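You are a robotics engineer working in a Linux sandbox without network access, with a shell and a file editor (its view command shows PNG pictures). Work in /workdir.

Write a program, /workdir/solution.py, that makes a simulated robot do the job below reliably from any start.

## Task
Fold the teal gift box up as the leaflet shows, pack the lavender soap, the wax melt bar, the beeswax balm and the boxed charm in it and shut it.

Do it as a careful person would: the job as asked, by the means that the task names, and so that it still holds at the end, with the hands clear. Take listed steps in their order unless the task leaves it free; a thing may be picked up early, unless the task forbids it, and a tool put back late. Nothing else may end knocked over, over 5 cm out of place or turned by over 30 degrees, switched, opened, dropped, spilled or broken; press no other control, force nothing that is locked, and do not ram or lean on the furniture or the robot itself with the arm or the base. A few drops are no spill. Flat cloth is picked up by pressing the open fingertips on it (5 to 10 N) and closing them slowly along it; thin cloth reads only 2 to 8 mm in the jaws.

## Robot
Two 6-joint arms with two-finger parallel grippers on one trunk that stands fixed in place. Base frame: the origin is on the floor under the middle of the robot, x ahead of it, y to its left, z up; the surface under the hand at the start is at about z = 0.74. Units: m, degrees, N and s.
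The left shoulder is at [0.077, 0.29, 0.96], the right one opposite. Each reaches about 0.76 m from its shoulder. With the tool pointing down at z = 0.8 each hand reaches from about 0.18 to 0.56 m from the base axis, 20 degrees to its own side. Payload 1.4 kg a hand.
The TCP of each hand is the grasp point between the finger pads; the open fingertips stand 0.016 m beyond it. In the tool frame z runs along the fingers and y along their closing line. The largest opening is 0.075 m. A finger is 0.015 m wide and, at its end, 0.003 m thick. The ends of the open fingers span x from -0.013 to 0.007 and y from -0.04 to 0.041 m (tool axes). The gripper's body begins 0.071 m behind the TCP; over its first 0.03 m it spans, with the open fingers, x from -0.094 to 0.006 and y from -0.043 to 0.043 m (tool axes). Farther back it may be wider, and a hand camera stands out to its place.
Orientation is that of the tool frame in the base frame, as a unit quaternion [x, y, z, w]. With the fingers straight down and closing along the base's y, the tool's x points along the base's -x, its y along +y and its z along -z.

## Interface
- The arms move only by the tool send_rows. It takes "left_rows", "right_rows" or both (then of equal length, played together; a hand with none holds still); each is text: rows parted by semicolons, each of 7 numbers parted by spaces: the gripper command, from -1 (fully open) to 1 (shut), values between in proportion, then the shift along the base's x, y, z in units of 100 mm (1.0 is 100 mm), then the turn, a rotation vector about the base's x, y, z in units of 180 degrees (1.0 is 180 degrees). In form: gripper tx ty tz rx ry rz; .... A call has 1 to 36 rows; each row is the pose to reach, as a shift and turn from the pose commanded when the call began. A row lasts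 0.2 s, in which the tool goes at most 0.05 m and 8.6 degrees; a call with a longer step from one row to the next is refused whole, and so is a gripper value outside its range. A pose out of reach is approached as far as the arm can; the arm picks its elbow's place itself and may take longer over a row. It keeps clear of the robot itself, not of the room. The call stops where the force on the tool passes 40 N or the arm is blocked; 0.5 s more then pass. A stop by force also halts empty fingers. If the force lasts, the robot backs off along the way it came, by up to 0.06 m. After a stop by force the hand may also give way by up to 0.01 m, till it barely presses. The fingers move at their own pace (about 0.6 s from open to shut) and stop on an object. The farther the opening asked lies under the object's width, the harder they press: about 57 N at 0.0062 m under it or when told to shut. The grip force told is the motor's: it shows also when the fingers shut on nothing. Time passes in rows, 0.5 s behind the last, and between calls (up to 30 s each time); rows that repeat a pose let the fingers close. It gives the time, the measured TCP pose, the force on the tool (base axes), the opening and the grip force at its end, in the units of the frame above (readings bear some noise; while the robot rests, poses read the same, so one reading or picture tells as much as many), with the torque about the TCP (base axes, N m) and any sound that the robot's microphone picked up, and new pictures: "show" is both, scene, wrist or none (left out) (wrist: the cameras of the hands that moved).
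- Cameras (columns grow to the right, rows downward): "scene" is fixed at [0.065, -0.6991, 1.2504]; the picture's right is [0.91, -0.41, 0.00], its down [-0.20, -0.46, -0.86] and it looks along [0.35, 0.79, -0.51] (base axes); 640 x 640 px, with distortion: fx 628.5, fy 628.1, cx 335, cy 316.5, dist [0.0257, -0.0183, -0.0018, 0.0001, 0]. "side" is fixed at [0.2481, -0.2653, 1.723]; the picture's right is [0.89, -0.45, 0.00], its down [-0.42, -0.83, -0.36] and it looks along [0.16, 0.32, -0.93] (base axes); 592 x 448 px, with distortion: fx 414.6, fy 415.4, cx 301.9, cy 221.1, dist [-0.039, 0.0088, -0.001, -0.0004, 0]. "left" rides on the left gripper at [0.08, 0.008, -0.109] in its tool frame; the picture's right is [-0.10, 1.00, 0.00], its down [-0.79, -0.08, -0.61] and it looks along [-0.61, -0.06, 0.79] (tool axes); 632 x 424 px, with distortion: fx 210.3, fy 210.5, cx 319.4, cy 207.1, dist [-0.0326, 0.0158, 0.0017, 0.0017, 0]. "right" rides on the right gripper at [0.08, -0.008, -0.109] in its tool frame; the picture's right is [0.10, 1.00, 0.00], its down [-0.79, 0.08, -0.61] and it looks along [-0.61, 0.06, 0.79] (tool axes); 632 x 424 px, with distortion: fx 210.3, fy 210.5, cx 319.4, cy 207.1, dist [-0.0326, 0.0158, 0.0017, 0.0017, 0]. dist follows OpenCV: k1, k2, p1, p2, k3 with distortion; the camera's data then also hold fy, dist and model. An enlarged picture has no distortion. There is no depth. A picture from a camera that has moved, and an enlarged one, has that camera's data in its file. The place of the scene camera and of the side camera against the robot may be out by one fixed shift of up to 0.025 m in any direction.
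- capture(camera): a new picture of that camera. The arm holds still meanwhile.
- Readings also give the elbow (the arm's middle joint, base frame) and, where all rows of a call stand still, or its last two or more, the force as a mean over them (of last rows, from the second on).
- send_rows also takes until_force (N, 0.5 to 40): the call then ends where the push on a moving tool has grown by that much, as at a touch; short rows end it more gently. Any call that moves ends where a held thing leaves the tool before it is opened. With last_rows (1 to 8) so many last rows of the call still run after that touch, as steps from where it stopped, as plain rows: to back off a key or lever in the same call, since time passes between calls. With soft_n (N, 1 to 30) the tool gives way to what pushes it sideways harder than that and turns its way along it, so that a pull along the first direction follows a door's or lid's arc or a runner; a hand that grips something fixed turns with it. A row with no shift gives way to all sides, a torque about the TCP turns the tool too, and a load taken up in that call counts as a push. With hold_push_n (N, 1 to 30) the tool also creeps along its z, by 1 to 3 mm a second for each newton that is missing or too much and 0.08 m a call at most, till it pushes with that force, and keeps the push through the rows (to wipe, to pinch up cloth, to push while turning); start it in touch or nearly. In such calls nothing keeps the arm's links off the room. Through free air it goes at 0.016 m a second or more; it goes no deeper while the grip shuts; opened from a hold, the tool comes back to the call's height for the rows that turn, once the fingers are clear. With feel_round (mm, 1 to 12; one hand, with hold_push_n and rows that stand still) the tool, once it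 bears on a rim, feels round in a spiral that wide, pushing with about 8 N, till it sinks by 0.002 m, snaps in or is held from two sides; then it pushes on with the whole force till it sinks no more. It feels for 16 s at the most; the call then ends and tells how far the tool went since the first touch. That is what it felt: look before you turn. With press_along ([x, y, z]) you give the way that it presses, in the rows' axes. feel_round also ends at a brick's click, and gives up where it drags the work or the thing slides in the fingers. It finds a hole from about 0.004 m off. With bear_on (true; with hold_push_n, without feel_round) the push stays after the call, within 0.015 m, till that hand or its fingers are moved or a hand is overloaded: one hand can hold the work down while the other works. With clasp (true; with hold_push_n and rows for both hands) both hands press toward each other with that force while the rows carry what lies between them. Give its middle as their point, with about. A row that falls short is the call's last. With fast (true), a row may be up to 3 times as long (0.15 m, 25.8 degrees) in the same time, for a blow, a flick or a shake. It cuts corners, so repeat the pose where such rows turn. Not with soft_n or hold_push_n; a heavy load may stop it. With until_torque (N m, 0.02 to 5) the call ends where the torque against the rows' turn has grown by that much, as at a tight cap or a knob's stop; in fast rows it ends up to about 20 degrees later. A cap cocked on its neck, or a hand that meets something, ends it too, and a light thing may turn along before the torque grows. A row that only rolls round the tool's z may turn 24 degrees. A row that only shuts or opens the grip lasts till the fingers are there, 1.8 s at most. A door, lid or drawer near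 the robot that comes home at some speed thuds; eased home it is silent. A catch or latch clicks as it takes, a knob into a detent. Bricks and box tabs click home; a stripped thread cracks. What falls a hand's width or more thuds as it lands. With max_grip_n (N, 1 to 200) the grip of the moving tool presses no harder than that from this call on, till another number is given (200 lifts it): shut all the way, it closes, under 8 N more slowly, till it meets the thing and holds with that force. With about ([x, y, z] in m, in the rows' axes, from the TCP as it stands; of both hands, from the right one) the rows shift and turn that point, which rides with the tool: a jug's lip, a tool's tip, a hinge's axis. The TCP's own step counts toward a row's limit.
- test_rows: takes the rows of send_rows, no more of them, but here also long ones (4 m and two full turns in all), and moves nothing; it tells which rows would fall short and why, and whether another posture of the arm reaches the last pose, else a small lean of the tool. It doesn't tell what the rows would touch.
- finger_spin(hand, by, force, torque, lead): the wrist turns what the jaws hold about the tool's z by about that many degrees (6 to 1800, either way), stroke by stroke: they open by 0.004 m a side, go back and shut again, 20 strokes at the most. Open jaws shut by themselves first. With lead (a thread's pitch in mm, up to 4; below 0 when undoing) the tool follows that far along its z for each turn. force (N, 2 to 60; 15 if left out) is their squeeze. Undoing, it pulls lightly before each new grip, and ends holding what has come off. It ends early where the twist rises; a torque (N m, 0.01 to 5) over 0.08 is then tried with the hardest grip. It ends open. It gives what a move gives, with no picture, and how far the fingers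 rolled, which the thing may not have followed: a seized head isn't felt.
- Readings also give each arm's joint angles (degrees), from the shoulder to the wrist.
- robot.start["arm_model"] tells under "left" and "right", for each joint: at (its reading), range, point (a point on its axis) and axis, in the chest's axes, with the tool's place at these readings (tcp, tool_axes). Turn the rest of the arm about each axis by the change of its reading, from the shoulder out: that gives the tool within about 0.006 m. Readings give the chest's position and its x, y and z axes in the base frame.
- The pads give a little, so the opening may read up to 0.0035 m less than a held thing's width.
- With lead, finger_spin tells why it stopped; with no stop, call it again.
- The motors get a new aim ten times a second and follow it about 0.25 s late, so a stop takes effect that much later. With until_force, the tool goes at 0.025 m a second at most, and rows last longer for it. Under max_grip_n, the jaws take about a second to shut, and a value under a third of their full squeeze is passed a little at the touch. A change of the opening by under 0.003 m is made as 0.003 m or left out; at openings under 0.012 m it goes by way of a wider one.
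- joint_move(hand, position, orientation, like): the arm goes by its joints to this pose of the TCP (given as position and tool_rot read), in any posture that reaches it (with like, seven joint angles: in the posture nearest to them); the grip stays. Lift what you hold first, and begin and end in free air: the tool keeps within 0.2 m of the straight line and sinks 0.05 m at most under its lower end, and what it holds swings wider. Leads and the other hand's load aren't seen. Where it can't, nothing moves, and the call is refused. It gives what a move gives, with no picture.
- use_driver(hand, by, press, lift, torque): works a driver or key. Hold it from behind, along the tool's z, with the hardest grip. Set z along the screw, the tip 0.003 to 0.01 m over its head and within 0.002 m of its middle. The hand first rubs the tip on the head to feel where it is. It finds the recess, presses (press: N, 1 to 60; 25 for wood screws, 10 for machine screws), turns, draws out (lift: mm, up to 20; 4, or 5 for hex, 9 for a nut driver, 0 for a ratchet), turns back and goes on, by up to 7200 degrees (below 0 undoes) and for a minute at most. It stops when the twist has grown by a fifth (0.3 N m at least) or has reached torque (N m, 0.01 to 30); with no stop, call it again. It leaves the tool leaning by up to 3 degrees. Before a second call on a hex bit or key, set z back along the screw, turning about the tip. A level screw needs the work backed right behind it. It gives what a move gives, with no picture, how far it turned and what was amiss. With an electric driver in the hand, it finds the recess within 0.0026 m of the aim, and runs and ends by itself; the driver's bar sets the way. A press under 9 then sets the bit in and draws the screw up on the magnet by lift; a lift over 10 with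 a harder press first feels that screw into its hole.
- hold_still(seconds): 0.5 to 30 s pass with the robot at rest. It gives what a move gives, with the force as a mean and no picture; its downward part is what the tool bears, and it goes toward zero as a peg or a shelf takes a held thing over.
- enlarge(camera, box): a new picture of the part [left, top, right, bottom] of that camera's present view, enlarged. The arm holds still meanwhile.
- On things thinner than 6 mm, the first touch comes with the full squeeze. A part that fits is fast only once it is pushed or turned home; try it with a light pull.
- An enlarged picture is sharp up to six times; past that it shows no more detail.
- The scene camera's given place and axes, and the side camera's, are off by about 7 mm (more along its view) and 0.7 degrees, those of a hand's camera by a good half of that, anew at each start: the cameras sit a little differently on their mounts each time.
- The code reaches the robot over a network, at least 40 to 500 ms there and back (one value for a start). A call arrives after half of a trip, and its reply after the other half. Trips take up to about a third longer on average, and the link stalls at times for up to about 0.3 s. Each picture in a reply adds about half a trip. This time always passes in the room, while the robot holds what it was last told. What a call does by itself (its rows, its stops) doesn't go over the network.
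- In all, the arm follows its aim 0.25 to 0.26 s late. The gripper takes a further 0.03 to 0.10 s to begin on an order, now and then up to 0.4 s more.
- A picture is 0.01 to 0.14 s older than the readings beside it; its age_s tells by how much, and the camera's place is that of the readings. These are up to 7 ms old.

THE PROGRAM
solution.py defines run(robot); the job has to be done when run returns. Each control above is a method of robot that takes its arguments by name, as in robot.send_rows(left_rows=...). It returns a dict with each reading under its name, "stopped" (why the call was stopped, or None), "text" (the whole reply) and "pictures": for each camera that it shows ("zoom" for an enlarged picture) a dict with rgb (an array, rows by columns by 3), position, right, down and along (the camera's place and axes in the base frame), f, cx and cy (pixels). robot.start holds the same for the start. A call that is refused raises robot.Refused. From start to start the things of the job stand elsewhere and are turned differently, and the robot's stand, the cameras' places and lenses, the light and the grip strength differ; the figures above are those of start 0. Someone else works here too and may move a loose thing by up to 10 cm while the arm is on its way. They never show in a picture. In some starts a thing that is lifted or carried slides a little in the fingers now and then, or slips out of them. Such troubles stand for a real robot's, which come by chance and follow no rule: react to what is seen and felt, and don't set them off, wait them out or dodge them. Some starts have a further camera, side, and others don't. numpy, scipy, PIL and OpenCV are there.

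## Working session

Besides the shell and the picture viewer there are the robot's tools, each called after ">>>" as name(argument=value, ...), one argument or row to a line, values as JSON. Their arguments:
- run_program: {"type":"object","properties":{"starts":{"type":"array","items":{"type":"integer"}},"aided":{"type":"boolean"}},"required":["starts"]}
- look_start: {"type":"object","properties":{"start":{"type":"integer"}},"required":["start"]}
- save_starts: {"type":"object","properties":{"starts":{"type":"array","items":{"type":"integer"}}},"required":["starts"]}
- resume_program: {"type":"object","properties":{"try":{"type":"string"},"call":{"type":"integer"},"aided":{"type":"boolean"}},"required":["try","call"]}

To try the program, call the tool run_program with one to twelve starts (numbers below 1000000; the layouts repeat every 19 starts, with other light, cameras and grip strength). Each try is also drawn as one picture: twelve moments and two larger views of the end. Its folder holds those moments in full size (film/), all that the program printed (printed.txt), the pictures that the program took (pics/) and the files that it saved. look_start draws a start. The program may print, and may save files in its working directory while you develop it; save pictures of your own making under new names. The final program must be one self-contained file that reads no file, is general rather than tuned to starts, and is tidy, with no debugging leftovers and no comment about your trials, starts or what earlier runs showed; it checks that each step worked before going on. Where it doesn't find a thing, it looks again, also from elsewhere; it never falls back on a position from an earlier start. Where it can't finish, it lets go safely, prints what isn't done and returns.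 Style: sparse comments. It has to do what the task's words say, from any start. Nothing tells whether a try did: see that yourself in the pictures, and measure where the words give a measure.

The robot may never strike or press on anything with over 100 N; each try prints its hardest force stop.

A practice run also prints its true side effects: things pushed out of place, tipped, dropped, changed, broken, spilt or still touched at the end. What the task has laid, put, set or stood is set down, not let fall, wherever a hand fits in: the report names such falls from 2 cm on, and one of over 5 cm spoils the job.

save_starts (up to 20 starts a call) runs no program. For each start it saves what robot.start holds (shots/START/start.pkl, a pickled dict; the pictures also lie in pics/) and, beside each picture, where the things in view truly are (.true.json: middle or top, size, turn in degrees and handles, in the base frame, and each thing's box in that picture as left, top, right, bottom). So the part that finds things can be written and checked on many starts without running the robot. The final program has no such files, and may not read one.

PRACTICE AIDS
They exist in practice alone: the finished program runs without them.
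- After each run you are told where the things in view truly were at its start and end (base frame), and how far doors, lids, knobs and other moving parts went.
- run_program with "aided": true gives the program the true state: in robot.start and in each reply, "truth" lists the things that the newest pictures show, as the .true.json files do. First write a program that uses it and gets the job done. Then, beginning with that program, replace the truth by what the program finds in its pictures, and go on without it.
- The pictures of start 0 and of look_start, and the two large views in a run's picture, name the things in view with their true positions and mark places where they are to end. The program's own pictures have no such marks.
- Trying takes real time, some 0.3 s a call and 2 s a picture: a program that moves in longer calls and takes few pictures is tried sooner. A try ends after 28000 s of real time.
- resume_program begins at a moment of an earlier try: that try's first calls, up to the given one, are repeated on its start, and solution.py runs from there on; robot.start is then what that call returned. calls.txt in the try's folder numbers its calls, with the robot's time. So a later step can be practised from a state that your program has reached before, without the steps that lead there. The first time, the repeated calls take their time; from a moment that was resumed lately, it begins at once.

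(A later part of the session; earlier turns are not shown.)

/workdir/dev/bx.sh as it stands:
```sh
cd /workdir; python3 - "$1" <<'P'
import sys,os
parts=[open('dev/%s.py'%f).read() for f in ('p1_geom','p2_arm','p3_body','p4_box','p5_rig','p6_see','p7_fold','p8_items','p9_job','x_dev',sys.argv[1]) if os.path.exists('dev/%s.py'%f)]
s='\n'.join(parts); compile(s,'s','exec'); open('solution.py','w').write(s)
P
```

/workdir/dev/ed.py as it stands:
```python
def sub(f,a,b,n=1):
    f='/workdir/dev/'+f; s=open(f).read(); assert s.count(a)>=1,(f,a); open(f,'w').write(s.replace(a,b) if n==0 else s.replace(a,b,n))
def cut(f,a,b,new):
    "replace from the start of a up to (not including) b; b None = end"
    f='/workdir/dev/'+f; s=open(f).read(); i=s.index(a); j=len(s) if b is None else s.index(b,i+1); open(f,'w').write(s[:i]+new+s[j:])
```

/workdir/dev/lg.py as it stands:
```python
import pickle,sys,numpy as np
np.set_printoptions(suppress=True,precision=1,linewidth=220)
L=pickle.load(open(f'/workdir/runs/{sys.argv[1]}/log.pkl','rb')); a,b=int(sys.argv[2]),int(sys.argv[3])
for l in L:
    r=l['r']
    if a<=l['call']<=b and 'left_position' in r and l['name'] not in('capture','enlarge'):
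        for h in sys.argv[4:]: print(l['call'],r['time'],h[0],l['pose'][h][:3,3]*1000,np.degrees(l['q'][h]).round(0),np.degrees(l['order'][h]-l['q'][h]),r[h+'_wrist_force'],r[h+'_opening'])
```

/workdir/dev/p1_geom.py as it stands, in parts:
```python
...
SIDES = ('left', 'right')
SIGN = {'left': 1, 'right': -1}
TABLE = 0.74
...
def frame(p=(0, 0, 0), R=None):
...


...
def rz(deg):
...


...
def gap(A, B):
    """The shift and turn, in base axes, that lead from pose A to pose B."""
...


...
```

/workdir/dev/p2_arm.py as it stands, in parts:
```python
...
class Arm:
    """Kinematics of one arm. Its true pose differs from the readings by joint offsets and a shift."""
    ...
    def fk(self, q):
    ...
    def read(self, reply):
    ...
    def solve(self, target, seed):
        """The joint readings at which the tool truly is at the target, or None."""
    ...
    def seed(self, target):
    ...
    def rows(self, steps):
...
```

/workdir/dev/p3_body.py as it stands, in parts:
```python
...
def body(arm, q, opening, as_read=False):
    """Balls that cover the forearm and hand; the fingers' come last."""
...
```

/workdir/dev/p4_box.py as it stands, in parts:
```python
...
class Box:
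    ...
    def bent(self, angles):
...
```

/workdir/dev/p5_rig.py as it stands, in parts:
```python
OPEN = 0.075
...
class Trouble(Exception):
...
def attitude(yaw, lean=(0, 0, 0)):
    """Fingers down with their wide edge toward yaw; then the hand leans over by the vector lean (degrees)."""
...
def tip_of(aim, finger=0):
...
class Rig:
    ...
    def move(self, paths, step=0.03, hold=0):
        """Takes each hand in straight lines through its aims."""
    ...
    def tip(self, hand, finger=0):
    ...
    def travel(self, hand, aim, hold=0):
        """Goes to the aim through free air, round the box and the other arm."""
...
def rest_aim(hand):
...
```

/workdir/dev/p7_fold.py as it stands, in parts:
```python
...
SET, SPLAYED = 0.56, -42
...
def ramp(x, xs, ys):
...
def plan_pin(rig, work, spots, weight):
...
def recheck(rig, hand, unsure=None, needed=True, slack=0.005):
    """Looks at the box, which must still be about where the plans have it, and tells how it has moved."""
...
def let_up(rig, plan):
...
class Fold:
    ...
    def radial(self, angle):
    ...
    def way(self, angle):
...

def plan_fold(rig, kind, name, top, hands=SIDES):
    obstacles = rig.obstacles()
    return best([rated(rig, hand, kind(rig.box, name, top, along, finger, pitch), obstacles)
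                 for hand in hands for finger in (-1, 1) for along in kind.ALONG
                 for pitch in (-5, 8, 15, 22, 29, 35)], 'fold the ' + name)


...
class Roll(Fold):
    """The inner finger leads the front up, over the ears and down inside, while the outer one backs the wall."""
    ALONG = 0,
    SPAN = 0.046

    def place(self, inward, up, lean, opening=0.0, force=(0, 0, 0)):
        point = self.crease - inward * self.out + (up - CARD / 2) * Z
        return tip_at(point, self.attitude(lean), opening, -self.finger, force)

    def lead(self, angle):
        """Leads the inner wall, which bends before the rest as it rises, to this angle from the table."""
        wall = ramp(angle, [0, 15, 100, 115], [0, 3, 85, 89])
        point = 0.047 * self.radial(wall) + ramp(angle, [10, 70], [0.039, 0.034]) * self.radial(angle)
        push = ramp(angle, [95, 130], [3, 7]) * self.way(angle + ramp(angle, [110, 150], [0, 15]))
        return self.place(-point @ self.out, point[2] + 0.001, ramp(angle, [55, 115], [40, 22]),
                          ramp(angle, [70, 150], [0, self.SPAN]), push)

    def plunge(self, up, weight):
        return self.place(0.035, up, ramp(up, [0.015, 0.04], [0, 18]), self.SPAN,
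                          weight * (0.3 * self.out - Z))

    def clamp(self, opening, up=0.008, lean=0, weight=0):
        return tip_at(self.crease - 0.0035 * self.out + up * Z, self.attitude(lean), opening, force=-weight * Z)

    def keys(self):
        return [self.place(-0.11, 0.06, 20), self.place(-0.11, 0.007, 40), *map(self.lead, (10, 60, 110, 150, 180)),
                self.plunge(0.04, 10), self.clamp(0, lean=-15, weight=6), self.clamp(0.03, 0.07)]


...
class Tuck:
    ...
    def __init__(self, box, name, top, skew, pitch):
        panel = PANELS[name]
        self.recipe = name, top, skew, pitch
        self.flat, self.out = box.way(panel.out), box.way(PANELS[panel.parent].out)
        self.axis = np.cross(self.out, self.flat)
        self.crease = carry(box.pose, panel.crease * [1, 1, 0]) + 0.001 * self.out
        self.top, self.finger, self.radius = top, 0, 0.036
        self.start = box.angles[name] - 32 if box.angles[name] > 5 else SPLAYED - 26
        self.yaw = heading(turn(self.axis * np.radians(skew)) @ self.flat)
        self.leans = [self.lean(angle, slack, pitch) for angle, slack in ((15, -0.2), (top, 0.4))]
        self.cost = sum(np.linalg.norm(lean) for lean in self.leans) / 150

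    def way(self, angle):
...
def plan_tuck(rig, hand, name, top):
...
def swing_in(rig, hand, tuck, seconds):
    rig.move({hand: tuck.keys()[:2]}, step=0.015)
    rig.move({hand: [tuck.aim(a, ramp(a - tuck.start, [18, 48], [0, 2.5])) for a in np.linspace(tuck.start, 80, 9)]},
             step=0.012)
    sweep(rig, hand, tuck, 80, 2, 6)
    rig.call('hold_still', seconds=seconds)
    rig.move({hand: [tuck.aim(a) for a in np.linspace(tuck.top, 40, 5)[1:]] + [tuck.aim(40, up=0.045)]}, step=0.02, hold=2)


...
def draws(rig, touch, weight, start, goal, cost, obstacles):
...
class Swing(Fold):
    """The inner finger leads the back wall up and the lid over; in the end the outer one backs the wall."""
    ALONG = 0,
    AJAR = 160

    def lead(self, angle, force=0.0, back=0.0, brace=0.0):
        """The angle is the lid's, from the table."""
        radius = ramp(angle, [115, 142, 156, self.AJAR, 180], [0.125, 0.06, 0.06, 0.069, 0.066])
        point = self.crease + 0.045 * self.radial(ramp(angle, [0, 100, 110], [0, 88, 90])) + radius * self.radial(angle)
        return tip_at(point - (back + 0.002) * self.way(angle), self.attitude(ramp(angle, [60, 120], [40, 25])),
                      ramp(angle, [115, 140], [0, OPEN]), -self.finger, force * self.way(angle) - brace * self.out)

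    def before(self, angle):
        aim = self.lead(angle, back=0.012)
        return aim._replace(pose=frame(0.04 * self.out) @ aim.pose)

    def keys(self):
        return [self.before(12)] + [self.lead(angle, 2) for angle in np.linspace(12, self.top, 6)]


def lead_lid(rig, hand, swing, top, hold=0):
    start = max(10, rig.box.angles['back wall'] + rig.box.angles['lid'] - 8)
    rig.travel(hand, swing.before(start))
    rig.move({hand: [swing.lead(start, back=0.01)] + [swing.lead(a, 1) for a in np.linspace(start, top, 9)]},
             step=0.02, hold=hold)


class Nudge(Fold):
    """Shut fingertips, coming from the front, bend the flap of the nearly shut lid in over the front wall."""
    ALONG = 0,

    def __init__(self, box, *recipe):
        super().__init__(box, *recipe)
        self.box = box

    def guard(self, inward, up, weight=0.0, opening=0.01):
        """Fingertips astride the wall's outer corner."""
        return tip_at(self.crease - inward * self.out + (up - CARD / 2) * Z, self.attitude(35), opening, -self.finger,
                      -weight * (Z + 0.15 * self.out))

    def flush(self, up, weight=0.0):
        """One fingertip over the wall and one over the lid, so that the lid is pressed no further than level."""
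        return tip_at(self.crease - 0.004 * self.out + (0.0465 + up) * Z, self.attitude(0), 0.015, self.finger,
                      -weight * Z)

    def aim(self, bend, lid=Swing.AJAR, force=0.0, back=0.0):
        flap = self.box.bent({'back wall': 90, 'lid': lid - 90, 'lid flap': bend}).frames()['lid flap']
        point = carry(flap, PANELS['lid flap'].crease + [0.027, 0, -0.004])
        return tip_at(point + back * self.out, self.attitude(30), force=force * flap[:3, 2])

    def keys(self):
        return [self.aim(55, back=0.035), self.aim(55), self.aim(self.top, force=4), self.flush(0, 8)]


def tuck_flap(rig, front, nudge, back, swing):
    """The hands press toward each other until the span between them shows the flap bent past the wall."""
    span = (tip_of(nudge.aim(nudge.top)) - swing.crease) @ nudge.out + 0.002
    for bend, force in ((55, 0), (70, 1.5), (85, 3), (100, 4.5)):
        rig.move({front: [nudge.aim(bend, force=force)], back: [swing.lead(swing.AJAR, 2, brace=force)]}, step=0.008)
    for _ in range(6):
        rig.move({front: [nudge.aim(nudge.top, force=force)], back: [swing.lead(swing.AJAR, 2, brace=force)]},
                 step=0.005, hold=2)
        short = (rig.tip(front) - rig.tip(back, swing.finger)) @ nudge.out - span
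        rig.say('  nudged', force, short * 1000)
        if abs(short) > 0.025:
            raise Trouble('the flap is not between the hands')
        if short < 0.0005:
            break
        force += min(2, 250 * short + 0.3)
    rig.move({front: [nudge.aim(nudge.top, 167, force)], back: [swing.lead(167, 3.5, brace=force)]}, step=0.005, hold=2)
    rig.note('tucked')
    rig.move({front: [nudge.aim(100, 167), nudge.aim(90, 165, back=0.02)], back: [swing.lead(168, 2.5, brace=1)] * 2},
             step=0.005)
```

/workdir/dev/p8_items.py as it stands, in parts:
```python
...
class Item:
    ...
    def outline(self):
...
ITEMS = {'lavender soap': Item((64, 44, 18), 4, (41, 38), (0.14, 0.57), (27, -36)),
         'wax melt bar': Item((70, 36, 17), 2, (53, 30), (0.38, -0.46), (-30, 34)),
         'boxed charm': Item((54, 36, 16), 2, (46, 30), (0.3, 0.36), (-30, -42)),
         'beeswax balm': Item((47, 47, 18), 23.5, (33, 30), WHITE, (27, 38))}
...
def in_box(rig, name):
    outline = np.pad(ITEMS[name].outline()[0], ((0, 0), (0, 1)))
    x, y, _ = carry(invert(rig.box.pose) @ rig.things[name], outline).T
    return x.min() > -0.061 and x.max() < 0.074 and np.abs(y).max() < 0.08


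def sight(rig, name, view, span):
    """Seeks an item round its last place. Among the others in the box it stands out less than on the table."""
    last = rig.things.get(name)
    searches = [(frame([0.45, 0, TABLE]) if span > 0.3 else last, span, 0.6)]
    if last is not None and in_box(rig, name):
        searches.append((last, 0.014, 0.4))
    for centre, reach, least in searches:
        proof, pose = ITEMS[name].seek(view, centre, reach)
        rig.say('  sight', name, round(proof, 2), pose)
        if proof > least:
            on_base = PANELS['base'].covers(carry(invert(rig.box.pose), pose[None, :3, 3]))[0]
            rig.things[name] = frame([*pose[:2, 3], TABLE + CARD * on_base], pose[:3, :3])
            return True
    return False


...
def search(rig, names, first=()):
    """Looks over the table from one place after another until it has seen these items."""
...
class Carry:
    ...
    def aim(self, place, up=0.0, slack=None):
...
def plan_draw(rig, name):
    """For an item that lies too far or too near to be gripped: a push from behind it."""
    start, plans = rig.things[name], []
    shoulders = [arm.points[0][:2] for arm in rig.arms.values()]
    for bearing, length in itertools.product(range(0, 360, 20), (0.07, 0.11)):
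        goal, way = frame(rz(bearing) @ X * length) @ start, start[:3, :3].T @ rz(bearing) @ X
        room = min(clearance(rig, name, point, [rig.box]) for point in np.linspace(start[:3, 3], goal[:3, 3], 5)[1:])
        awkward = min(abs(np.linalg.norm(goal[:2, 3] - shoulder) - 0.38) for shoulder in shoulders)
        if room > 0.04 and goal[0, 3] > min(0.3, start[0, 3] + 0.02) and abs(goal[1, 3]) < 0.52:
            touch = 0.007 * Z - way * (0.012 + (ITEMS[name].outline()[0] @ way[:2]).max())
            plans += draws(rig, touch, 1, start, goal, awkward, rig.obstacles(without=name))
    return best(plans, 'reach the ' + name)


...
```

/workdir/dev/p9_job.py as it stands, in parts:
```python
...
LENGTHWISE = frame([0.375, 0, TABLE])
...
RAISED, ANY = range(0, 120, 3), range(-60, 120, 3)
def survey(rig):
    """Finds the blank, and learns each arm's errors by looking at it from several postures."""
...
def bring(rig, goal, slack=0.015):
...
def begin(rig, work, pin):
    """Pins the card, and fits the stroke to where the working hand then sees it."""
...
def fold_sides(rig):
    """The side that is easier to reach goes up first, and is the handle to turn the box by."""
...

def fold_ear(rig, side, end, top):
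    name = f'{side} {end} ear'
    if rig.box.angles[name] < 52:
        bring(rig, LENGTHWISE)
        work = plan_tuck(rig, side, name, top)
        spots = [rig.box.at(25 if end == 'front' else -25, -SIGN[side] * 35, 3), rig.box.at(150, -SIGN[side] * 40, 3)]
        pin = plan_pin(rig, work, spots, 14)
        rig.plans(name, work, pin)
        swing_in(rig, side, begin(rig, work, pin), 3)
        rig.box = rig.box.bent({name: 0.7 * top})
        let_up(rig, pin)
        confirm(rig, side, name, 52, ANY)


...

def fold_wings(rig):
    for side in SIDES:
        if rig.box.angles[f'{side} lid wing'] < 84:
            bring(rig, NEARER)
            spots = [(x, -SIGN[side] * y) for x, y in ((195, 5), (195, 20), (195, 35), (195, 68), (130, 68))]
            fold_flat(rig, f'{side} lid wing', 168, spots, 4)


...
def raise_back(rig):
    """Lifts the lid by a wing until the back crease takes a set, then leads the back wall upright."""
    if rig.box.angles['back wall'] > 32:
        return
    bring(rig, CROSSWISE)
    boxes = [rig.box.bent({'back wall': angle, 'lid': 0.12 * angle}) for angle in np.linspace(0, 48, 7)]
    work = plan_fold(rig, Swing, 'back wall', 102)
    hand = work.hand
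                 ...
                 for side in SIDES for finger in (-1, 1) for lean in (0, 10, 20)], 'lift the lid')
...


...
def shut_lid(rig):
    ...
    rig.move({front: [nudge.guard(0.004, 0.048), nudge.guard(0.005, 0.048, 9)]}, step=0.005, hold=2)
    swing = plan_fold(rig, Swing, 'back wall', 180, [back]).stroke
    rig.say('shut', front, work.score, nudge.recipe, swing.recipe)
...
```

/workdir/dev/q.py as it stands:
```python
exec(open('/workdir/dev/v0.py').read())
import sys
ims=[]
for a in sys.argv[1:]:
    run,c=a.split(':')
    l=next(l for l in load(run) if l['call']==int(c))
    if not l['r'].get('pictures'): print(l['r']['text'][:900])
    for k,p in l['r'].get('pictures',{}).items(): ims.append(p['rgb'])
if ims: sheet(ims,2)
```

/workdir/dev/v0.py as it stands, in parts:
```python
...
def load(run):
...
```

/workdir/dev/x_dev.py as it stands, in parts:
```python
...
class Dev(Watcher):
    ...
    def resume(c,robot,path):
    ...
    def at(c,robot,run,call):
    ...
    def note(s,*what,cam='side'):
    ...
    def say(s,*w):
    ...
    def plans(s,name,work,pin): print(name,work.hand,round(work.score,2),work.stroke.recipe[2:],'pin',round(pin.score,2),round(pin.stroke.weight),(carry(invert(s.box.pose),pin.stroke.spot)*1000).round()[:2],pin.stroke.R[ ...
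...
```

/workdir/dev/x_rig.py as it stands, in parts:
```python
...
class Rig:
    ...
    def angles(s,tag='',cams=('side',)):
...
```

```bash
cd /workdir; python3 dev/q.py 068_start34:203 068_start34:211; python3 - <<'E'
import pickle
L=pickle.load(open('/workdir/runs/068_start34/log.pkl','rb'))
for l in L:
    if l['call'] in (199,203,211):
        print(l['call'],[(x['name'][-14:],x.get('now'),x['centre']) for x in l['r']['truth'] if 'left' in x['name'] or 'teal' not in x['name']])
E
for d in runs/068_start*; do python3 - $d <<'E'
import pickle,sys,numpy as np
L=pickle.load(open(sys.argv[1]+'/log.pkl','rb')); t=open(sys.argv[1]+'/out.txt').read()
import re
m=[int(x) for x in re.findall(r'checkpoint fold_(?:sides|ears) call (\d+)',t)]
if len(m)==2: print(sys.argv[1],[(l['call'],h[0],l['r'][h+'_wrist_force']) for l in L if m[0]<l['call']<m[1] and 'left_position' in l['r'] for h in ('left','right') if np.hypot(*l['r'][h+'_wrist_force'][:2])>9])
E
done | cut -c1-250
```

```text
199 [('lavender soap', None, [0.335, 0.296, 0.749]), ('wax melt bar', None, [0.584, 0.235, 0.748]), ('beeswax balm', None, [0.523, -0.422, 0.749]), ('boxed charm', None, [0.322, -0.419, 0.748]), (' left back ear', 81.7, [0.453, 0.066, 0.766]), (' box left side', 84.8, [0.377, 0.092, 0.764])]
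203 [('lavender soap', None, [0.335, 0.296, 0.749]), ('wax melt bar', None, [0.584, 0.235, 0.748]), ('beeswax balm', None, [0.523, -0.422, 0.749]), ('boxed charm', None, [0.322, -0.419, 0.748]), ('left front ear', -42.3, [0.283, 0.113, 0.762]), (' box left side', 84.8, [0.377, 0.092, 0.764]), (' left back ear', 81.7, [0.453, 0.066, 0.766])]
211 [('lavender soap', None, [0.335, 0.296, 0.749]), ('wax melt bar', None, [0.584, 0.235, 0.748]), ('beeswax balm', None, [0.523, -0.422, 0.749]), ('boxed charm', None, [0.322, -0.419, 0.748]), ('left front ear', 77.3, [0.297, 0.071, 0.771]), (' box left side', 73.5, [0.376, 0.096, 0.763]), (' left back ear', 81.6, [0.453, 0.071, 0.77])]
runs/068_start19 []
runs/068_start20 []
runs/068_start21 []
runs/068_start22 []
runs/068_start24 []
runs/068_start25 []
runs/068_start29 []
runs/068_start31 []
runs/068_start34 [(204, 'l', [-2.0, 13.6, 21.0])]
runs/068_start35 []
runs/068_start37 []
```

View /tmp/m.png

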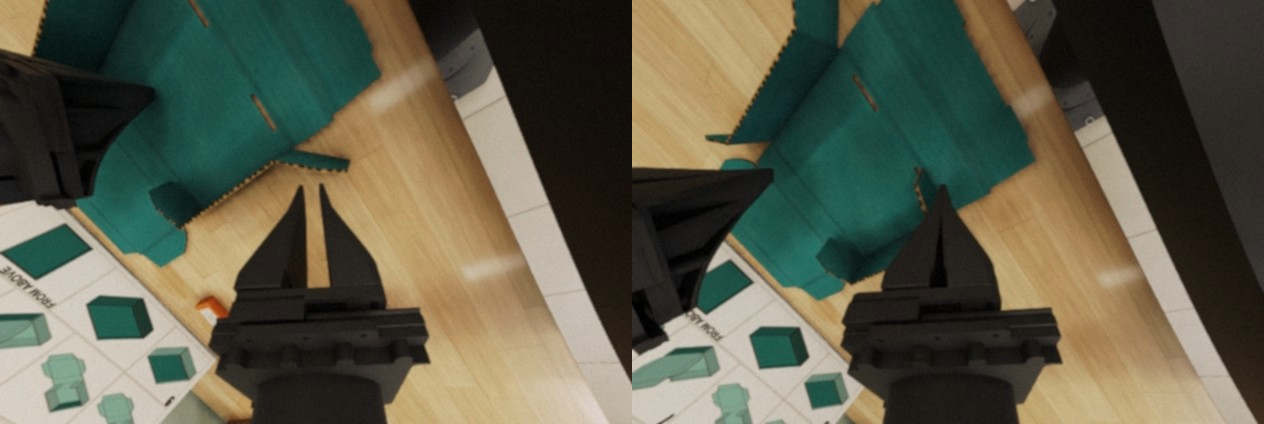

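```bash
cd /workdir; sed -n '/checkpoint survey/,$p' runs/068_start32/out.txt | grep -v ' look ' | head -24 | cut -c1-330; grep -n "test_rows" dev/*.py | head -5; grep -B3 -A3 "^! 493" runs/068_start37/out.txt | cut -c1-300
```

```text
checkpoint survey call 34 t 50.9
36   sight wax melt bar 0.8 [-7. -1.  0.]
36   sight lavender soap 0.9 [-8.  1.  0.]
36   sight boxed charm 0.82 [-6.  2.  0.]
36   sight beeswax balm 0.45 [-35. 467.  86.]
38   sight beeswax balm 0.8 [-2. -5. 86.]
38 shift lavender soap left Carry 0.99 [0.48 0.32 0.74]
40   sight lavender soap 0.91 [-5.  1.  0.]
45   gripped 0.0437
48   held 0.83 [ 5.5   0.52 -0.03  0.01 -0.    1.24]
55   sight lavender soap 0.93 [-4.  5.  1.]
55 shift wax melt bar left Draw 0.18 [0.26 0.28 0.74]
! 56  ["left hand out of reach, approached as far as the arm can: row 11 (row 11: the arm would meet the robot's body; short by 0.019 m and 4.0 degrees)"]
Mishap: a hand fell short
57 mishap [0.313, -0.028, 0.741] -66.0 0 
79 studied 6 
81   sight wax melt bar 0.79 [-6. -0.  0.]
81   sight lavender soap 0.89 [-7.  1. -0.]
81   sight boxed charm 0.81 [-6. -0.  0.]
81   sight beeswax balm 0.51 [226. 602.  86.]
83   sight beeswax balm 0.8 [-3. -6. 86.]
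83 shift wax melt bar left Draw 0.19 [0.26 0.28 0.74]
! 84  ["left hand out of reach, approached as far as the arm can: row 8 (row 8: the arm would meet the robot's body; short by 0.025 m and 5.0 degrees)"]
Mishap: a hand fell short
490   sight boxed charm 0.69 [ 4. -2. -0.]
490 shift beeswax balm right Carry 0.25 [ 0.42 -0.    0.74]
492   sight beeswax balm 0.78 [ -6. -10. -29.]
! 493  ["right hand out of reach, approached as far as the arm can: row 3 (row 3: the arm would meet the robot's body; short by 0.016 m and 0.0 degrees)"]
Mishap: a hand fell short
494 mishap [0.386, 0.025, 0.741] -180.0 0 fwl=89 wtp=81 iwl=97 lfp=57 lfer=89 llwg=101 rfer=89 rber=88 rlwg=100
510  look l 414/443 [ 3 -6  0] 
```

```bash
cd /workdir; cat > dev/e18.py <<'E'
def run(robot):
    g=Dev(robot); out=[]; hand='left'; arm=g.arms[hand]
    g.travel(hand,rest_aim(hand)); g.travel('right',rest_aim('right'))
    for y in (0.05,0.2,0.38):
      for z in (0.765,0.81):
        for yaw in (-110,-70,-35,0,35,70,110):
          for lean in ((0,0,0),(15,0,0),(30,0,0),(42,0,0),(-15,0,0),(10,20,0)):
            R=attitude(yaw,lean); xs=np.arange(0.36,0.15,-0.006)
            S=arm.sent; rows=[]
            for x in xs:
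                d=gap(S,frame([x,y,z],R)); rows.append([1,*d[:3]*10,*d[3:]/np.pi])
            try: t=robot.test_rows(left_rows=';'.join(' '.join(f'{v:.5f}' for v in r) for r in rows))['text']
            except robot.Refused as e: t=str(e)
            out.append((y,z,yaw,lean,xs,t))
    print(out[0][-1],out[7][-1],out[50][-1]); pickle.dump(out,open('tr.pkl','wb'))
E
sh dev/bx.sh e18
```

```text
(no output)
```

>>> run_program(
  starts=[0],
)

```text
start 0: the program ran to its end; ended at 138 s after 254 calls; force stops 0; side effects: none; picture: runs/069_start0/film.png
truly, at the start (base frame, m): teal gift box middle [0.317, 0.004, 0.741], turned -65.0 degrees; lavender soap middle [0.261, 0.251, 0.749], turned -127.0 degrees; teal gift box inside top [0.319, 0.005, 0.743], turned -65.0 degrees; wax melt bar middle [0.441, 0.378, 0.748], turned -127.0 degrees; beeswax balm middle [0.372, -0.203, 0.749], turned 160.0 degrees; boxed charm middle [0.341, -0.312, 0.748], turned 166.0 degrees; teal gift box right front ear middle [0.274, -0.142, 0.741], turned to -0.0 degrees (shut 90.0, open 0.0); teal gift box right side middle [0.366, -0.099, 0.741], turned to 0.0 degrees (shut 90.0, open 0.0); teal gift box front wall middle [0.228, -0.038, 0.741], turned to -0.0 degrees (shut 90.0, open 0.0); teal gift box wall top middle [0.204, -0.049, 0.741], turned to -0.0 degrees (shut 90.0, open 0.0); teal gift box inner wall middle [0.181, -0.06, 0.741], turned to -0.0 degrees (shut 90.0, open 0.0); teal gift box left side middle [0.268, 0.108, 0.741], turned to 0.0 degrees (shut 90.0, open 0.0); teal gift box left back ear middle [0.358, 0.15, 0.741], turned to 0.0 degrees (shut 90.0, open 0.0); teal gift box right back ear middle [0.455, -0.056, 0.741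], turned to 0.0 degrees (shut 90.0, open 0.0); teal gift box back wall middle [0.407, 0.047, 0.741], turned to -0.0 degrees (shut 90.0, open 0.0); teal gift box left front ear middle [0.176, 0.064, 0.741], turned to -0.0 degrees (shut 90.0, open 0.0)
truly, at the end (base frame, m): teal gift box middle [0.317, 0.004, 0.741], turned -65.0 degrees; lavender soap middle [0.261, 0.251, 0.749], turned -127.0 degrees; teal gift box inside top [0.319, 0.005, 0.743], turned -65.0 degrees; wax melt bar middle [0.441, 0.378, 0.748], turned -127.0 degrees; beeswax balm middle [0.372, -0.203, 0.749], turned 160.0 degrees; boxed charm middle [0.341, -0.312, 0.748], turned 166.0 degrees; teal gift box left back ear middle [0.358, 0.15, 0.741], turned to 0.0 degrees (shut 90.0, open 0.0); teal gift box right front ear middle [0.274, -0.142, 0.741], turned to -0.0 degrees (shut 90.0, open 0.0); teal gift box left lid wing middle [0.45, 0.182, 0.741], turned to 0.0 degrees (shut 90.0, open 0.0); teal gift box left side middle [0.268, 0.108, 0.741], turned to 0.0 degrees (shut 90.0, open 0.0); teal gift box right side middle [0.366, -0.099, 0.741], turned to 0.0 degrees (shut 90.0, open 0.0); teal gift box back wall middle [0.407, 0.047, 0.741], turned to -0.0 degrees (shut 90.0, open 0.0); teal gift box lid middle [0.492, 0.087, 0.741], turned to 0.0 degrees (shut 90.0, open 0.0); teal gift box right back ear middle [0.455, -0.056, 0.741], turned to 0.0 degrees (shut 90.0, open 0.0); teal gift box left front ear middle [0.176, 0.064, 0.741], turned to -0.0 degrees (shut 90.0, open 0.0); teal gift box wall top middle [0.204, -0.049, 0.741], turned to -0.0 degrees (shut 90.0, open 0.0)
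truly, parts that move: teal gift box right front ear turns from 90 (shut) to 0 (open) degrees: -0 at the start, -0 to -0 on the way, -0 at the end; teal gift box right side turns from 90 (shut) to 0 (open) degrees: 0 at the start, 0 to 0 on the way, 0 at the end; teal gift box front wall turns from 90 (shut) to 0 (open) degrees: -0 at the start, -0 to -0 on the way, -0 at the end; teal gift box wall top turns from 90 (shut) to 0 (open) degrees: -0 at the start, -0 to -0 on the way, -0 at the end; teal gift box inner wall turns from 90 (shut) to 0 (open) degrees: -0 at the start, -0 to -0 on the way, -0 at the end; teal gift box left side turns from 90 (shut) to 0 (open) degrees: 0 at the start, 0 to 0 on the way, 0 at the end; teal gift box left back ear turns from 90 (shut) to 0 (open) degrees: 0 at the start, 0 to 0 on the way, 0 at the end; teal gift box right back ear turns from 90 (shut) to 0 (open) degrees: 0 at the start, 0 to 0 on the way, 0 at the end
left hand would fall short: row 20, 21, 22, 23, 24, 25, 26, 27, 28, 29, 30, 31, 32, 33, 34, 35 (row 20: the arm would meet the robot's body; short by 0.008 m and 0.0 degrees; no clear posture reaches the last pose from here) left hand would fall short: row 27, 28, 29, 30, 31, 32, 33, 34, 35 (row 27: the arm would meet the robot's body; short by 0.006 m and 0.0 degrees; no clear posture reaches the last pose from here) left hand would fall short: row 1, 2, 3, 27, 28, 29, 30, 31, 32, 33, 34, 35 (row 1: joint 4 at its end (1 is at the shoulder); short by 0.019 m and 5.0 degrees; no clear posture reaches the last pose from here)
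```

```bash
cd /workdir; cat dev/w2.py; cat > dev/l4.py <<'E'
exec(open('/workdir/dev/v0.py').read())
import re
st=pickle.load(open('/workdir/shots/0/start.pkl','rb')); arm=Arm('left',st)
D=[]
for y,z,yaw,lean,xs,t in pickle.load(open('/workdir/runs/069_start0/tr.pkl','rb')):
    m=re.search(r"short: row ([\d, ]+) \(row \d+: (.*?); short by ([\d.]+)",t)
    if not m or 'body' not in m[2]: continue
    k=int(m[1].split(',')[0])-1
    if k==0: continue
    T=frame([xs[k]+0.003,y,z],attitude(yaw,lean)); q=arm.solve(T,arm.seed(T))
    if q is None: continue
    B=body(arm,q,OPEN,True); o=np.hypot(np.maximum(B[:,0]-0.17,0),np.maximum(B[:,2]-0.868,0))-B[:,3]
    D.append((y,z,yaw,lean,T,q)); i=o.argmin()
    if o.min()>0.012 or o.min()<-0.012: print(y,z,yaw,lean,'x',round(xs[k],3),'off',round(o.min()*1000),i,(B[i]*1000).round())
print(len(D)); pickle.dump(D,open('/tmp/D.pkl','wb'))
E
python3 dev/l4.py | awk 'NR%2==0' | head -70
```

```text
exec(open('/workdir/solution.py').read())
import glob,json
def world(k):
    st=pickle.load(open(f'/workdir/shots/{k}/start.pkl','rb')); T={}
    for f in glob.glob(f'/workdir/shots/{k}/pics/*.true.json'):
        for t in json.load(open(f))['things']: T[t['name']]=t
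    st['truth']=list(T.values()); R=type('Fake',(),{})(); R.start=st; g=Dev(R); g.box=g.true_box()
    g.things={n:frame([*g.truth[n]['centre'][:2],TABLE],rz(g.truth[n]['yaw'])) for n in ITEMS if n in g.truth}
    return g
0.05 0.765 -35 (-15, 0, 0) x 0.264 off -25 15 [168. 100. 861.  25.]
0.05 0.765 0 (-15, 0, 0) x 0.288 off -19 15 [176.  50. 856.  25.]
0.2 0.765 -70 (-15, 0, 0) x 0.234 off -17 15 [178. 282. 871.  25.]
0.2 0.765 -35 (10, 20, 0) x 0.216 off -24 15 [167. 289. 869.  25.]
0.2 0.765 35 (-15, 0, 0) x 0.276 off -15 15 [180. 150. 861.  25.]
0.38 0.765 -70 (-15, 0, 0) x 0.234 off -17 15 [178. 462. 871.  25.]
0.38 0.765 -35 (10, 20, 0) x 0.186 off -24 15 [137. 469. 869.  25.]
0.38 0.765 35 (-15, 0, 0) x 0.276 off -15 15 [180. 330. 861.  25.]
0.38 0.765 110 (10, 20, 0) x 0.228 off -14 23 [172. 456. 819.  16.]
178
```

```bash
cd /workdir; cat > dev/l5.py <<'E'
exec(open('/workdir/dev/v0.py').read())
st=pickle.load(open('/workdir/shots/0/start.pkl','rb')); arm=Arm('left',st)
import collections
H=collections.defaultdict(list)
offs=lambda B:np.hypot(np.maximum(B[:,0]-0.17,0),np.maximum(B[:,2]-0.868,0))-B[:,3]
for y,z,yaw,lean,T,q in pickle.load(open('/tmp/D.pkl','rb')):
    o=offs(body(arm,q,OPEN,True)); H[o.argmin()].append(round(o.min()*1000))
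for k in sorted(H): print(k,len(H[k]),min(H[k]),int(np.median(H[k])),max(H[k]))
for run,calls,h in (('068_start32',(56,84),'left'),('068_start37',(493,),'right')):
  L={l['call']:l for l in pickle.load(open(f'/workdir/runs/{run}/log.pkl','rb'))}
  g=Dev.resume(None,run+'/survey.pkl'); a=g.arms[h]
  for c in calls:
    l=L[c]
    for nm in ('order','q'):
        q=l[nm][h]; B=body(a,q,0,True); o=offs(B); i=o.argmin(); T=a.fk(q)
        print(c,nm,(T[:3,3]*1000).round(),T[:3,2],T[:3,0],np.degrees(q).round(),round(o.min()*1000),i,(B[i]*1000).round(),l['r'][h+'_opening'])
E
python3 dev/l5.py
```

```text
15 26 -25 -17 -10
18 24 -7 -5 5
19 25 -12 -10 -8
20 6 -5 -5 -5
21 15 -10 -8 1
22 1 -3 -3 -3
23 9 -14 -7 -2
24 13 -7 -5 -1
25 19 -12 -9 -8
26 8 -10 -7 -4
27 18 -8 -4 -2
28 2 -3 -3 -3
29 12 -7 -3 1
56 order [177. 135. 814.] [-0.48 -0.04 -0.88] [-0.71 -0.58  0.41] [ 30.  24. 129.  51.  74.  63.] -4 18 [173. 137. 805.   7.] 0.0262
56 q [200. 139. 808.] [-0.43 -0.05 -0.9 ] [-0.75 -0.54  0.38] [ 28.  26. 126.  50.  76.  58.] 19 18 [196. 141. 799.   7.] 0.0262
84 order [175. 136. 805.] [-0.49 -0.03 -0.87] [-0.7  -0.59  0.41] [ 30.  27. 129.  50.  74.  64.] -6 18 [171. 139. 796.   7.] 0.0422
84 q [199. 145. 820.] [-0.44 -0.03 -0.9 ] [-0.76 -0.52  0.39] [ 27.  24. 125.  53.  77.  56.] 19 18 [196. 148. 812.   7.] 0.0422
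493 order [ 225. -350.  778.] [ 0.03 -0.19 -0.98] [-0.2   0.96 -0.19] [-20.  -0. 156.  18. 100.  58.] 9 8 [ 203. -357.  868.   24.] 0.0736
493 q [ 229. -350.  812.] [ 0.03 -0.19 -0.98] [-0.2   0.96 -0.2 ] [-19.  -8. 152.  30. 100.  59.] 26 8 [ 206. -357.  902.   24.] 0.0736
```

```bash
cd /workdir; grep -v ' look ' runs/068_start24/out.txt | sed -n '/checkpoint clear_table/,/checkpoint fold_sides/p' | cut -c1-150; python3 dev/lg.py 068_start24 125 131 right | cut -c1-160;  python3 dev/lg.py 068_start24 156 161 right | cut -c1-160; grep -B4 -A2 '^! ' runs/068_start22/out.txt | grep -v ' look ' | cut -c1-150 | tail -12
```

```text
checkpoint clear_table call 91 t 150.6
91 slide left 0.96 [0.06 0.   0.  ] [-0.05 -0.14  0.    0.    0.    0.  ]
99   missed by [-18.2  -35.38   0.     0.     0.    -3.44]
99 slide left 1.0 [-0.11  0.    0.  ] [-0.11 -0.01  0.    0.    0.    0.7 ]
107   missed by [ 5.67  0.44  0.    0.    0.   20.79]
107 slide right 1.0 [0.06 0.   0.  ] [ 0.07 -0.03  0.    0.    0.    0.  ]
116   missed by [11.97 -9.36  0.    0.    0.   -1.6 ]
116 slide right 0.96 [0.23 0.   0.  ] [0.03 0.01 0.   0.   0.   0.7 ]
124   missed by [ -9.01 -13.36   0.     0.     0.    21.55]
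124 slide right 1.0 [0.06 0.   0.  ] [-0.03 -0.04  0.    0.    0.    0.  ]
! 130 stopped in row 4 (right hand): the force on the tool passed its limit at 40 N (the reading 
Mishap: stopped in row 4 (right hand): the force on the tool passed its limit at 40 N (the readings are from after the stop); the commanded pose is no
131 mishap [0.404, 0.029, 0.741] -158.0 0 
154 studied 6 lse=0/0 rse=-1/0 lfer=-1/0 rfer=-0/0 lber=0/0 rber=0/0
154 slide right 1.0 [0.06 0.   0.  ] [-0.03 -0.04  0.    0.    0.    0.  ]
! 160 stopped in row 4 (right hand): the force on the tool passed its limit at 40 N (the reading 
Mishap: stopped in row 4 (right hand): the force on the tool passed its limit at 40 N (the readings are from after the stop); the commanded pose is no
161 mishap [0.404, 0.029, 0.741] -158.0 0 
184 studied 6 lse=0/0 rse=-0/0 lfer=-1/0 rfer=0/0 lber=0/0 rber=0/0
184 slide right 0.91 [0.06 0.   0.  ] [-0.03 -0.04  0.    0.    0.    0.  ]
192   missed by [-7.29 -7.26  0.    0.    0.    0.79]
192 slide right 0.51 [0.23 0.   0.  ] [0.03 0.02 0.   0.   0.   0.7 ]
200   missed by [-27.51 -37.18   0.     0.     0.    17.04]
200 slide right 0.88 [0.06 0.   0.  ] [-0.06 -0.07  0.    0.    0.    0.  ]
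208   missed by [ -6.96 -11.16   0.     0.     0.     1.43]
208 slide left 0.45 [0.23 0.   0.  ] [0.01 0.02 0.   0.   0.   0.56]
217   missed by [-5.79 -0.2   0.    0.    0.   21.81]
217 slide left 0.6 [-0.11  0.    0.  ] [-0.03 -0.06  0.    0.    0.    0.38]
226   missed by [-1.66 10.88  0.    0.    0.   11.  ]
pry left side left 0.93 (0, 1, 29) pin 0.8 22 [105. -65.] [-0.17  0.28 -0.95]
240   rolled 0.0513 [ 2.5 13.8 26.1]
241   rolled 0.05 [ 0.9 11.7 26.9]
left side left 0.84 (-0.02, 1, 22) pin 0.84 22 [  0. -25.] [ 0.15  0.32 -0.94]
268 haul right left side 0.72
273   grip 0.0024
pry right side right 0.88 (0, -1, 8) pin 0.63 21 [105.  65.] [ 0.12 -0.25 -0.96]
292   rolled 0.0535 [ -1.9 -13.   28. ]
293   rolled 0.0459 [ -0.2 -11.8  25.7]
right side right 0.97 (0, -1, 8) pin 0.88 22 [ 0. 45.] [-0.04 -0.22 -0.97]
checkpoint fold_sides call 320 t 603.5
125 215.4 r [420.6 -13.7 805.6] [33. 49. 74. 56. 91. 88.] [-0.  -1.5  0.7  0.3  0.7  0.7] [4.5, 2.8, -0.7] 0.0
127 216.8 r [421.4 -17.1 768.2] [33. 53. 77. 50. 91. 88.] [-0.5  0.9  1.  -1.7 -0.5  0.5] [-0.5, 1.7, 0.3] 0.0
128 218.1 r [425.9 -17.8 766.6] [33. 53. 77. 48. 91. 88.] [-0.4 -1.1  0.8 -0.9 -0.5  0.4] [1.6, 1.0, -0.1] 0.0
129 219.3 r [424.5 -15.8 767.1] [33. 52. 77. 49. 91. 88.] [ 0.1 -1.3 -0.7  0.6 -0.5  0.4] [0.9, -0.3, -0.7] 0.0
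130 220.7 r [420.6 -19.2 758. ] [33. 53. 78. 48. 91. 88.] [-2.3 -9.5 16.8 -9.5 -0.5 -2.8] [-0.2, -1.0, 0.5] 0.0
157 279.1 r [423.3 -16.7 768.9] [33. 53. 76. 50. 92. 89.] [ 0.2  1.   1.1 -1.7 -0.8  0.3] [1.2, 0.4, 1.2] 0.0
158 280.3 r [423.5 -14.4 767.1] [33. 53. 77. 49. 91. 88.] [ 0.3 -1.   0.8 -0.8 -0.5 -0.4] [2.7, 1.6, -1.0] 0.0
159 281.6 r [423.9 -15.3 767.3] [33. 53. 77. 49. 91. 88.] [ 0.3 -1.  -0.9  0.6  0.5 -0.4] [-0.6, 0.3, -1.4] 0.0
160 283.0 r [422.  -19.  759.2] [33. 53. 78. 48. 92. 88.] [-2.3 -9.6 17.2 -9.7  0.  -2.4] [-0.2, 0.0, 0.7] 0.0
430 plunge 5 [-40.21  -2.35  21.38]
433 squeezed 0.015
! 434  ['heard: click, click']
434   leaned 0.0112 [array([-7.6, 10.5, 10.1]), array([ 0. , -4.4, 20.5])]
! 435 stopped in row 2 (right hand): the force on the tool passed its limit at 40 N (the reading 
Mishap: stopped in row 2 (right hand): the force on the tool passed its limit at 40 N (the readings are from after the stop); the commanded pose is no
436 mishap [0.379, 0.022, 0.741] -180.0 0 fwl=89 wtp=79 iwl=99 lse=90 lfer=89 lber=84 rse=91 rfer=89 rber=89
```

```bash
cd /workdir; for d in runs/06[678]_start*; do echo $(basename $d) $(grep -E "plunge|squeezed" $d/out.txt | head -7 | sed -E 's/^[0-9]+ //; s/\[ *(-?[0-9]+)\.?[0-9]* +-?[0-9.]+ +(-?[0-9]+)\.?[0-9]* *\]/\1,\2/; s/squeezed/sq/; s/plunge/pl/' | tr '\n' '|'); done | awk 'NF>1' | cut -c1-150
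```

```text
066_start0 pl 5 -40,22|sq 0.0187|sq 0.0084|
066_start18 pl 5 -43,26|sq 0.0166|
066_start2 pl 5 -40,23|sq 0.0172|
066_start3 pl 5 -38,20|sq 0.0085|sq 0.0085|
066_start6 pl 5 -38,23|sq 0.0162|
066_start7 pl 5 -39,20|sq 0.0084|
067_start11 pl 5 -40,20|sq 0.0087|
067_start14 pl 5 -40,21|sq 0.0185|sq 0.0084|
067_start17 pl 5 -38,23|sq 0.0181|sq 0.0085|
067_start4 pl 5 -43,26|sq 0.0174|sq 0.0084|
067_start7 pl 5 -42,23|sq 0.0172|sq 0.0086|
067_start8 pl 5 -39,22|sq 0.0194|sq 0.0084|pl 5 -55,11|sq 0.0086|sq 0.0084|sq 0.0084|
067_start9 pl 5 -40,22|sq 0.0176|sq 0.0084|
068_start19 pl 5 -39,23|sq 0.0176|sq 0.0086|
068_start20 pl 5 -40,22|sq 0.0179|
068_start21 pl 5 -39,22|sq 0.0182|
068_start22 pl 5 -40,21|sq 0.015|
068_start24 pl 5 -39,22|sq 0.0181|sq 0.0084|
068_start25 pl 5 -39,22|sq 0.0185|sq 0.0085|
068_start29 pl 5 -40,22|sq 0.0186|sq 0.0087|
068_start31 pl 5 -37,22|sq 0.0156|
068_start34 pl 5 -40,41|pl 10 -40,40|pl 16 -42,38|pl 5 -50,20|sq 0.0126|sq 0.0|sq 0.0|
068_start35 pl 5 -40,22|sq 0.0183|sq 0.0084|
068_start37 pl 5 -41,22|sq 0.0184|sq 0.0084|sq 0.0084|
```

```bash
cd /workdir; mkdir -p dev/bak4; cp dev/p*.py dev/x_dev.py dev/bak4/; cat > /tmp/e.py <<'E'
exec(open('/workdir/dev/ed.py').read())
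# ears
sub('p7_fold.py',"        self.start = box.angles[name] - 32 if box.angles[name] > 5 else SPLAYED - 26\n",
"        self.rest = box.angles[name] if box.angles[name] > 5 else SPLAYED\n        self.start = self.rest - 45\n")
sub('p7_fold.py',"ramp(a - tuck.start, [18, 48], [0, 2.5])) for a in np.linspace(tuck.start, 80, 9)]","ramp(a - tuck.rest, [-8, 22], [0, 2.5])) for a in np.linspace(tuck.start, 80, 9)]")
cut('p9_job.py',"def fold_ear(rig","def fold_wings",'''def fold_ear(rig, side, end, top, least):
    name = f'{side} {end} ear'
    for _ in range(3):
        bring(rig, LENGTHWISE)
        work = plan_tuck(rig, side, name, top + ramp(least - rig.box.angles[name], [0, 15, 30], [6, 16, 0]))
        spots = [rig.box.at(25 if end == 'front' else -25, -SIGN[side] * 35, 3), rig.box.at(150, -SIGN[side] * 40, 3)]
        pin = plan_pin(rig, work, spots, 14)
        rig.plans(name, work, pin)
        swing_in(rig, side, begin(rig, work, pin), 3)
        rig.box = rig.box.bent({name: 0.72 * top})
        let_up(rig, pin)
        recheck(rig, side, {name: ANY})
        if rig.box.angles[name] >= least:
            return
    raise Trouble(f'the {name} has not stayed folded')


def fold_ears(rig):
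    """A back ear that sticks out blocks the back wall; a front ear that points inward blocks the inner wall."""
    for side, (end, top, least) in itertools.product(SIDES, (('back', 125, 80), ('front', 105, 68))):
        if rig.box.angles[f'{side} {end} ear'] < least:
            fold_ear(rig, side, end, top, least)


''')
# swing
sub('p7_fold.py','''    AJAR = 160

    def lead(self, angle, force=0.0, back=0.0, brace=0.0):
        """The angle is the lid's, from the table."""
        radius = ramp(angle, [115, 142, 156, self.AJAR, 180], [0.125, 0.06, 0.06, 0.069, 0.066])
        point = self.crease + 0.045 * self.radial(ramp(angle, [0, 100, 110], [0, 88, 90])) + radius * self.radial(angle)
''','''    AJAR = 160

    def __init__(self, box, *recipe):
        super().__init__(box, *recipe)
        self.rest = self.start + box.angles['lid']
        self.first = max(10, self.rest - 8)

    def wall(self, angle):
        """The wall follows the lid the less, the more the lid has been creased."""
        led = min(90, self.start + ramp(self.rest - self.start, [5, 45], [0.85, 0.55]) * (angle - self.rest))
        return ramp(angle, [153, self.AJAR], [led, 90])

    def lead(self, angle, force=0.0, back=0.0, brace=0.0):
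        """The angle is the lid's, from the table."""
        radius = ramp(angle, [115, 142, 156, self.AJAR, 180], [0.125, 0.06, 0.06, 0.069, 0.066])
        point = self.crease + 0.045 * self.radial(self.wall(angle)) + radius * self.radial(angle)
''')
sub('p7_fold.py','''        return [self.before(12)] + [self.lead(angle, 2) for angle in np.linspace(12, self.top, 6)]''',
'''        return [self.before(self.first)] + [self.lead(angle, 2) for angle in np.linspace(self.first, self.top, 6)]''')
cut('p7_fold.py',"def lead_lid","class Nudge",'''def plan_swing(rig, top, hands=SIDES):
    return plan_fold(rig, Swing, 'back wall', top, hands, rig.box.bent({'back wall': 0, 'lid': 0}))


def lead_lid(rig, hand, swing, top, hold=0):
    rig.travel(hand, swing.before(swing.first))
    rig.move({hand: [swing.lead(swing.first, back=0.01)] + [swing.lead(a, 1) for a in np.linspace(swing.first, top, 9)]},
             step=0.02, hold=hold)


''')
sub('p7_fold.py','''def plan_fold(rig, kind, name, top, hands=SIDES):
    obstacles = rig.obstacles()
''','''def plan_fold(rig, kind, name, top, hands=SIDES, box=None):
    obstacles = rig.obstacles(box)
''')
sub('p9_job.py',"work = plan_fold(rig, Swing, 'back wall', 102)","work = plan_swing(rig, 102)")
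sub('p9_job.py',"swing = plan_fold(rig, Swing, 'back wall', 180, [back]).stroke","swing = plan_swing(rig, 180, [back]).stroke")
cut('p7_fold.py',"    rig.move({front: [nudge.aim(nudge.top, 167, force)]",None,'''    for weight in (3.5, 5, 6.5, 8, 10):
        rig.move({front: [nudge.aim(nudge.top, 167, force)], back: [swing.lead(168, weight, brace=force)]},
                 step=0.005, hold=2)
        high = (rig.tip(back, -swing.finger) - tip_of(swing.lead(168), -swing.finger))[2]
        rig.say('  lowered', weight, high * 1000)
        if high < 0.0005:
            break
    if high > 0.003:
        raise Trouble('the lid does not go down')
    rig.note('tucked')
    rig.move({front: [nudge.aim(100, 167), nudge.aim(90, 165, back=0.02)],
              back: [swing.lead(169, weight - 1, brace=1)] * 2}, step=0.005)
''')
# roll retry
sub('p7_fold.py','''    SPAN = 0.046

''','''    SPAN = 0.046

    def __init__(self, box, *recipe):
        super().__init__(box, *recipe)
        self.rest = self.start + box.angles['wall top'] + box.angles['inner wall']

    def wall(self, angle):
        """A front that has been rolled before bends at all its creases, and needs the outer finger to stand it up."""
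        if self.rest < self.start + 20:
            return ramp(angle, [0, 15, 100, 115], [0, 3, 85, 89])
        return ramp(angle, [155, 172], [np.clip(self.start + 0.4 * (angle - self.rest), 0, 89), 89])

''')
sub('p7_fold.py','''        wall = ramp(angle, [0, 15, 100, 115], [0, 3, 85, 89])
        point = 0.047 * self.radial(wall) + ramp''','''        point = 0.047 * self.radial(self.wall(angle)) + ramp''')
# items
sub('p8_items.py','''            touch = 0.007 * Z - way * (0.012 + (ITEMS[name].outline()[0] @ way[:2]).max())
            plans += draws(rig, touch, 1, start, goal, awkward, rig.obstacles(without=name))
''','''            behind = 0.007 * Z - way * (0.012 + (ITEMS[name].outline()[0] @ way[:2]).max())
            for touch, weight, cost in ((behind, 1, 0), (ITEMS[name].size * Z, 4, 0.3)):
                plans += draws(rig, touch, weight, start, goal, awkward + cost, rig.obstacles(without=name))
''')
sub('p8_items.py',"a push from behind it.","a push from behind it, or a drag by its top.")
sub('p8_items.py',"searches.append((last, 0.014, 0.4))","searches.append((last, 0.014, 0.3))")
sub('p8_items.py',"    return x.min() > -0.061 and x.max() < 0.074 and np.abs(y).max() < 0.08","    return max(-x.min() - 0.061, x.max() - 0.074, np.abs(y).max() - 0.08) < 0.007 * (name in rig.seated)")
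E
python3 /tmp/e.py; sh dev/bx.sh e16; cat > dev/l6.py <<'E'
exec(open('/workdir/dev/w2.py').read())
import time
g=Dev.resume(None,'068_start25/fold_sides.pkl')
for side in SIDES:
    for end,top in (('back',118),('back',125),('back',141),('front',105),('front',121)):
        for rest in (-42,72):
            keep=g.box; g.box=g.box.bent({f'{side} {end} ear':rest})
            try: p=plan_tuck(g,side,f'{side} {end} ear',top); print(side,end,top,rest,round(p.score,2),p.stroke.recipe[2:])
            except Trouble as t: print(t)
            g.box=keep
g=Dev.resume(None,'068_start32/survey.pkl')
g.things={n:frame([*g.truth[n]['centre'][:2],TABLE],rz(g.truth[n]['yaw'])) for n in ITEMS if n in g.truth}
g.things['wax melt bar']=frame([0.203,0.184,TABLE],rz(-75))
t=time.time(); p=plan_draw(g,'wax melt bar'); print(p.score,p.hand,p.stroke.touch,p.stroke.goal[:3,3],time.time()-t)
E
python3 dev/l6.py
```

```text
left back 118 -42 0.92 (-75, array([-0.,  0.,  0.]))
left back 118 72 0.92 (-75, array([-0.,  0.,  0.]))
left back 125 -42 0.89 (-75, array([-0.,  0.,  0.]))
left back 125 72 0.89 (-75, array([-0.,  0.,  0.]))
left back 141 -42 0.87 (-60, array([-0.,  0.,  0.]))
left back 141 72 0.87 (-60, array([-0.,  0.,  0.]))
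left front 105 -42 0.76 (-120, array([-0.,  0.,  0.]))
left front 105 72 0.76 (-120, array([-0.,  0.,  0.]))
left front 121 -42 0.73 (-120, array([ 7.61, -6.48, -0.  ]))
left front 121 72 0.73 (-120, array([ 7.61, -6.48, -0.  ]))
right back 118 -42 0.92 (-75, array([-0., -0.,  0.]))
right back 118 72 0.92 (-75, array([-0., -0.,  0.]))
right back 125 -42 0.89 (-75, array([-0., -0.,  0.]))
right back 125 72 0.89 (-75, array([-0., -0.,  0.]))
right back 141 -42 0.87 (-60, array([-0., -0.,  0.]))
right back 141 72 0.87 (-60, array([-0., -0.,  0.]))
right front 105 -42 0.76 (-120, array([-0., -0.,  0.]))
right front 105 72 0.76 (-120, array([-0., -0.,  0.]))
right front 121 -42 0.73 (-120, array([ 7.55,  6.56, -0.  ]))
right front 121 72 0.73 (-120, array([ 7.55,  6.56, -0.  ]))
0.5239740949606955 left [0.   0.   0.02] [0.26 0.14 0.74] 3.5357370376586914
```

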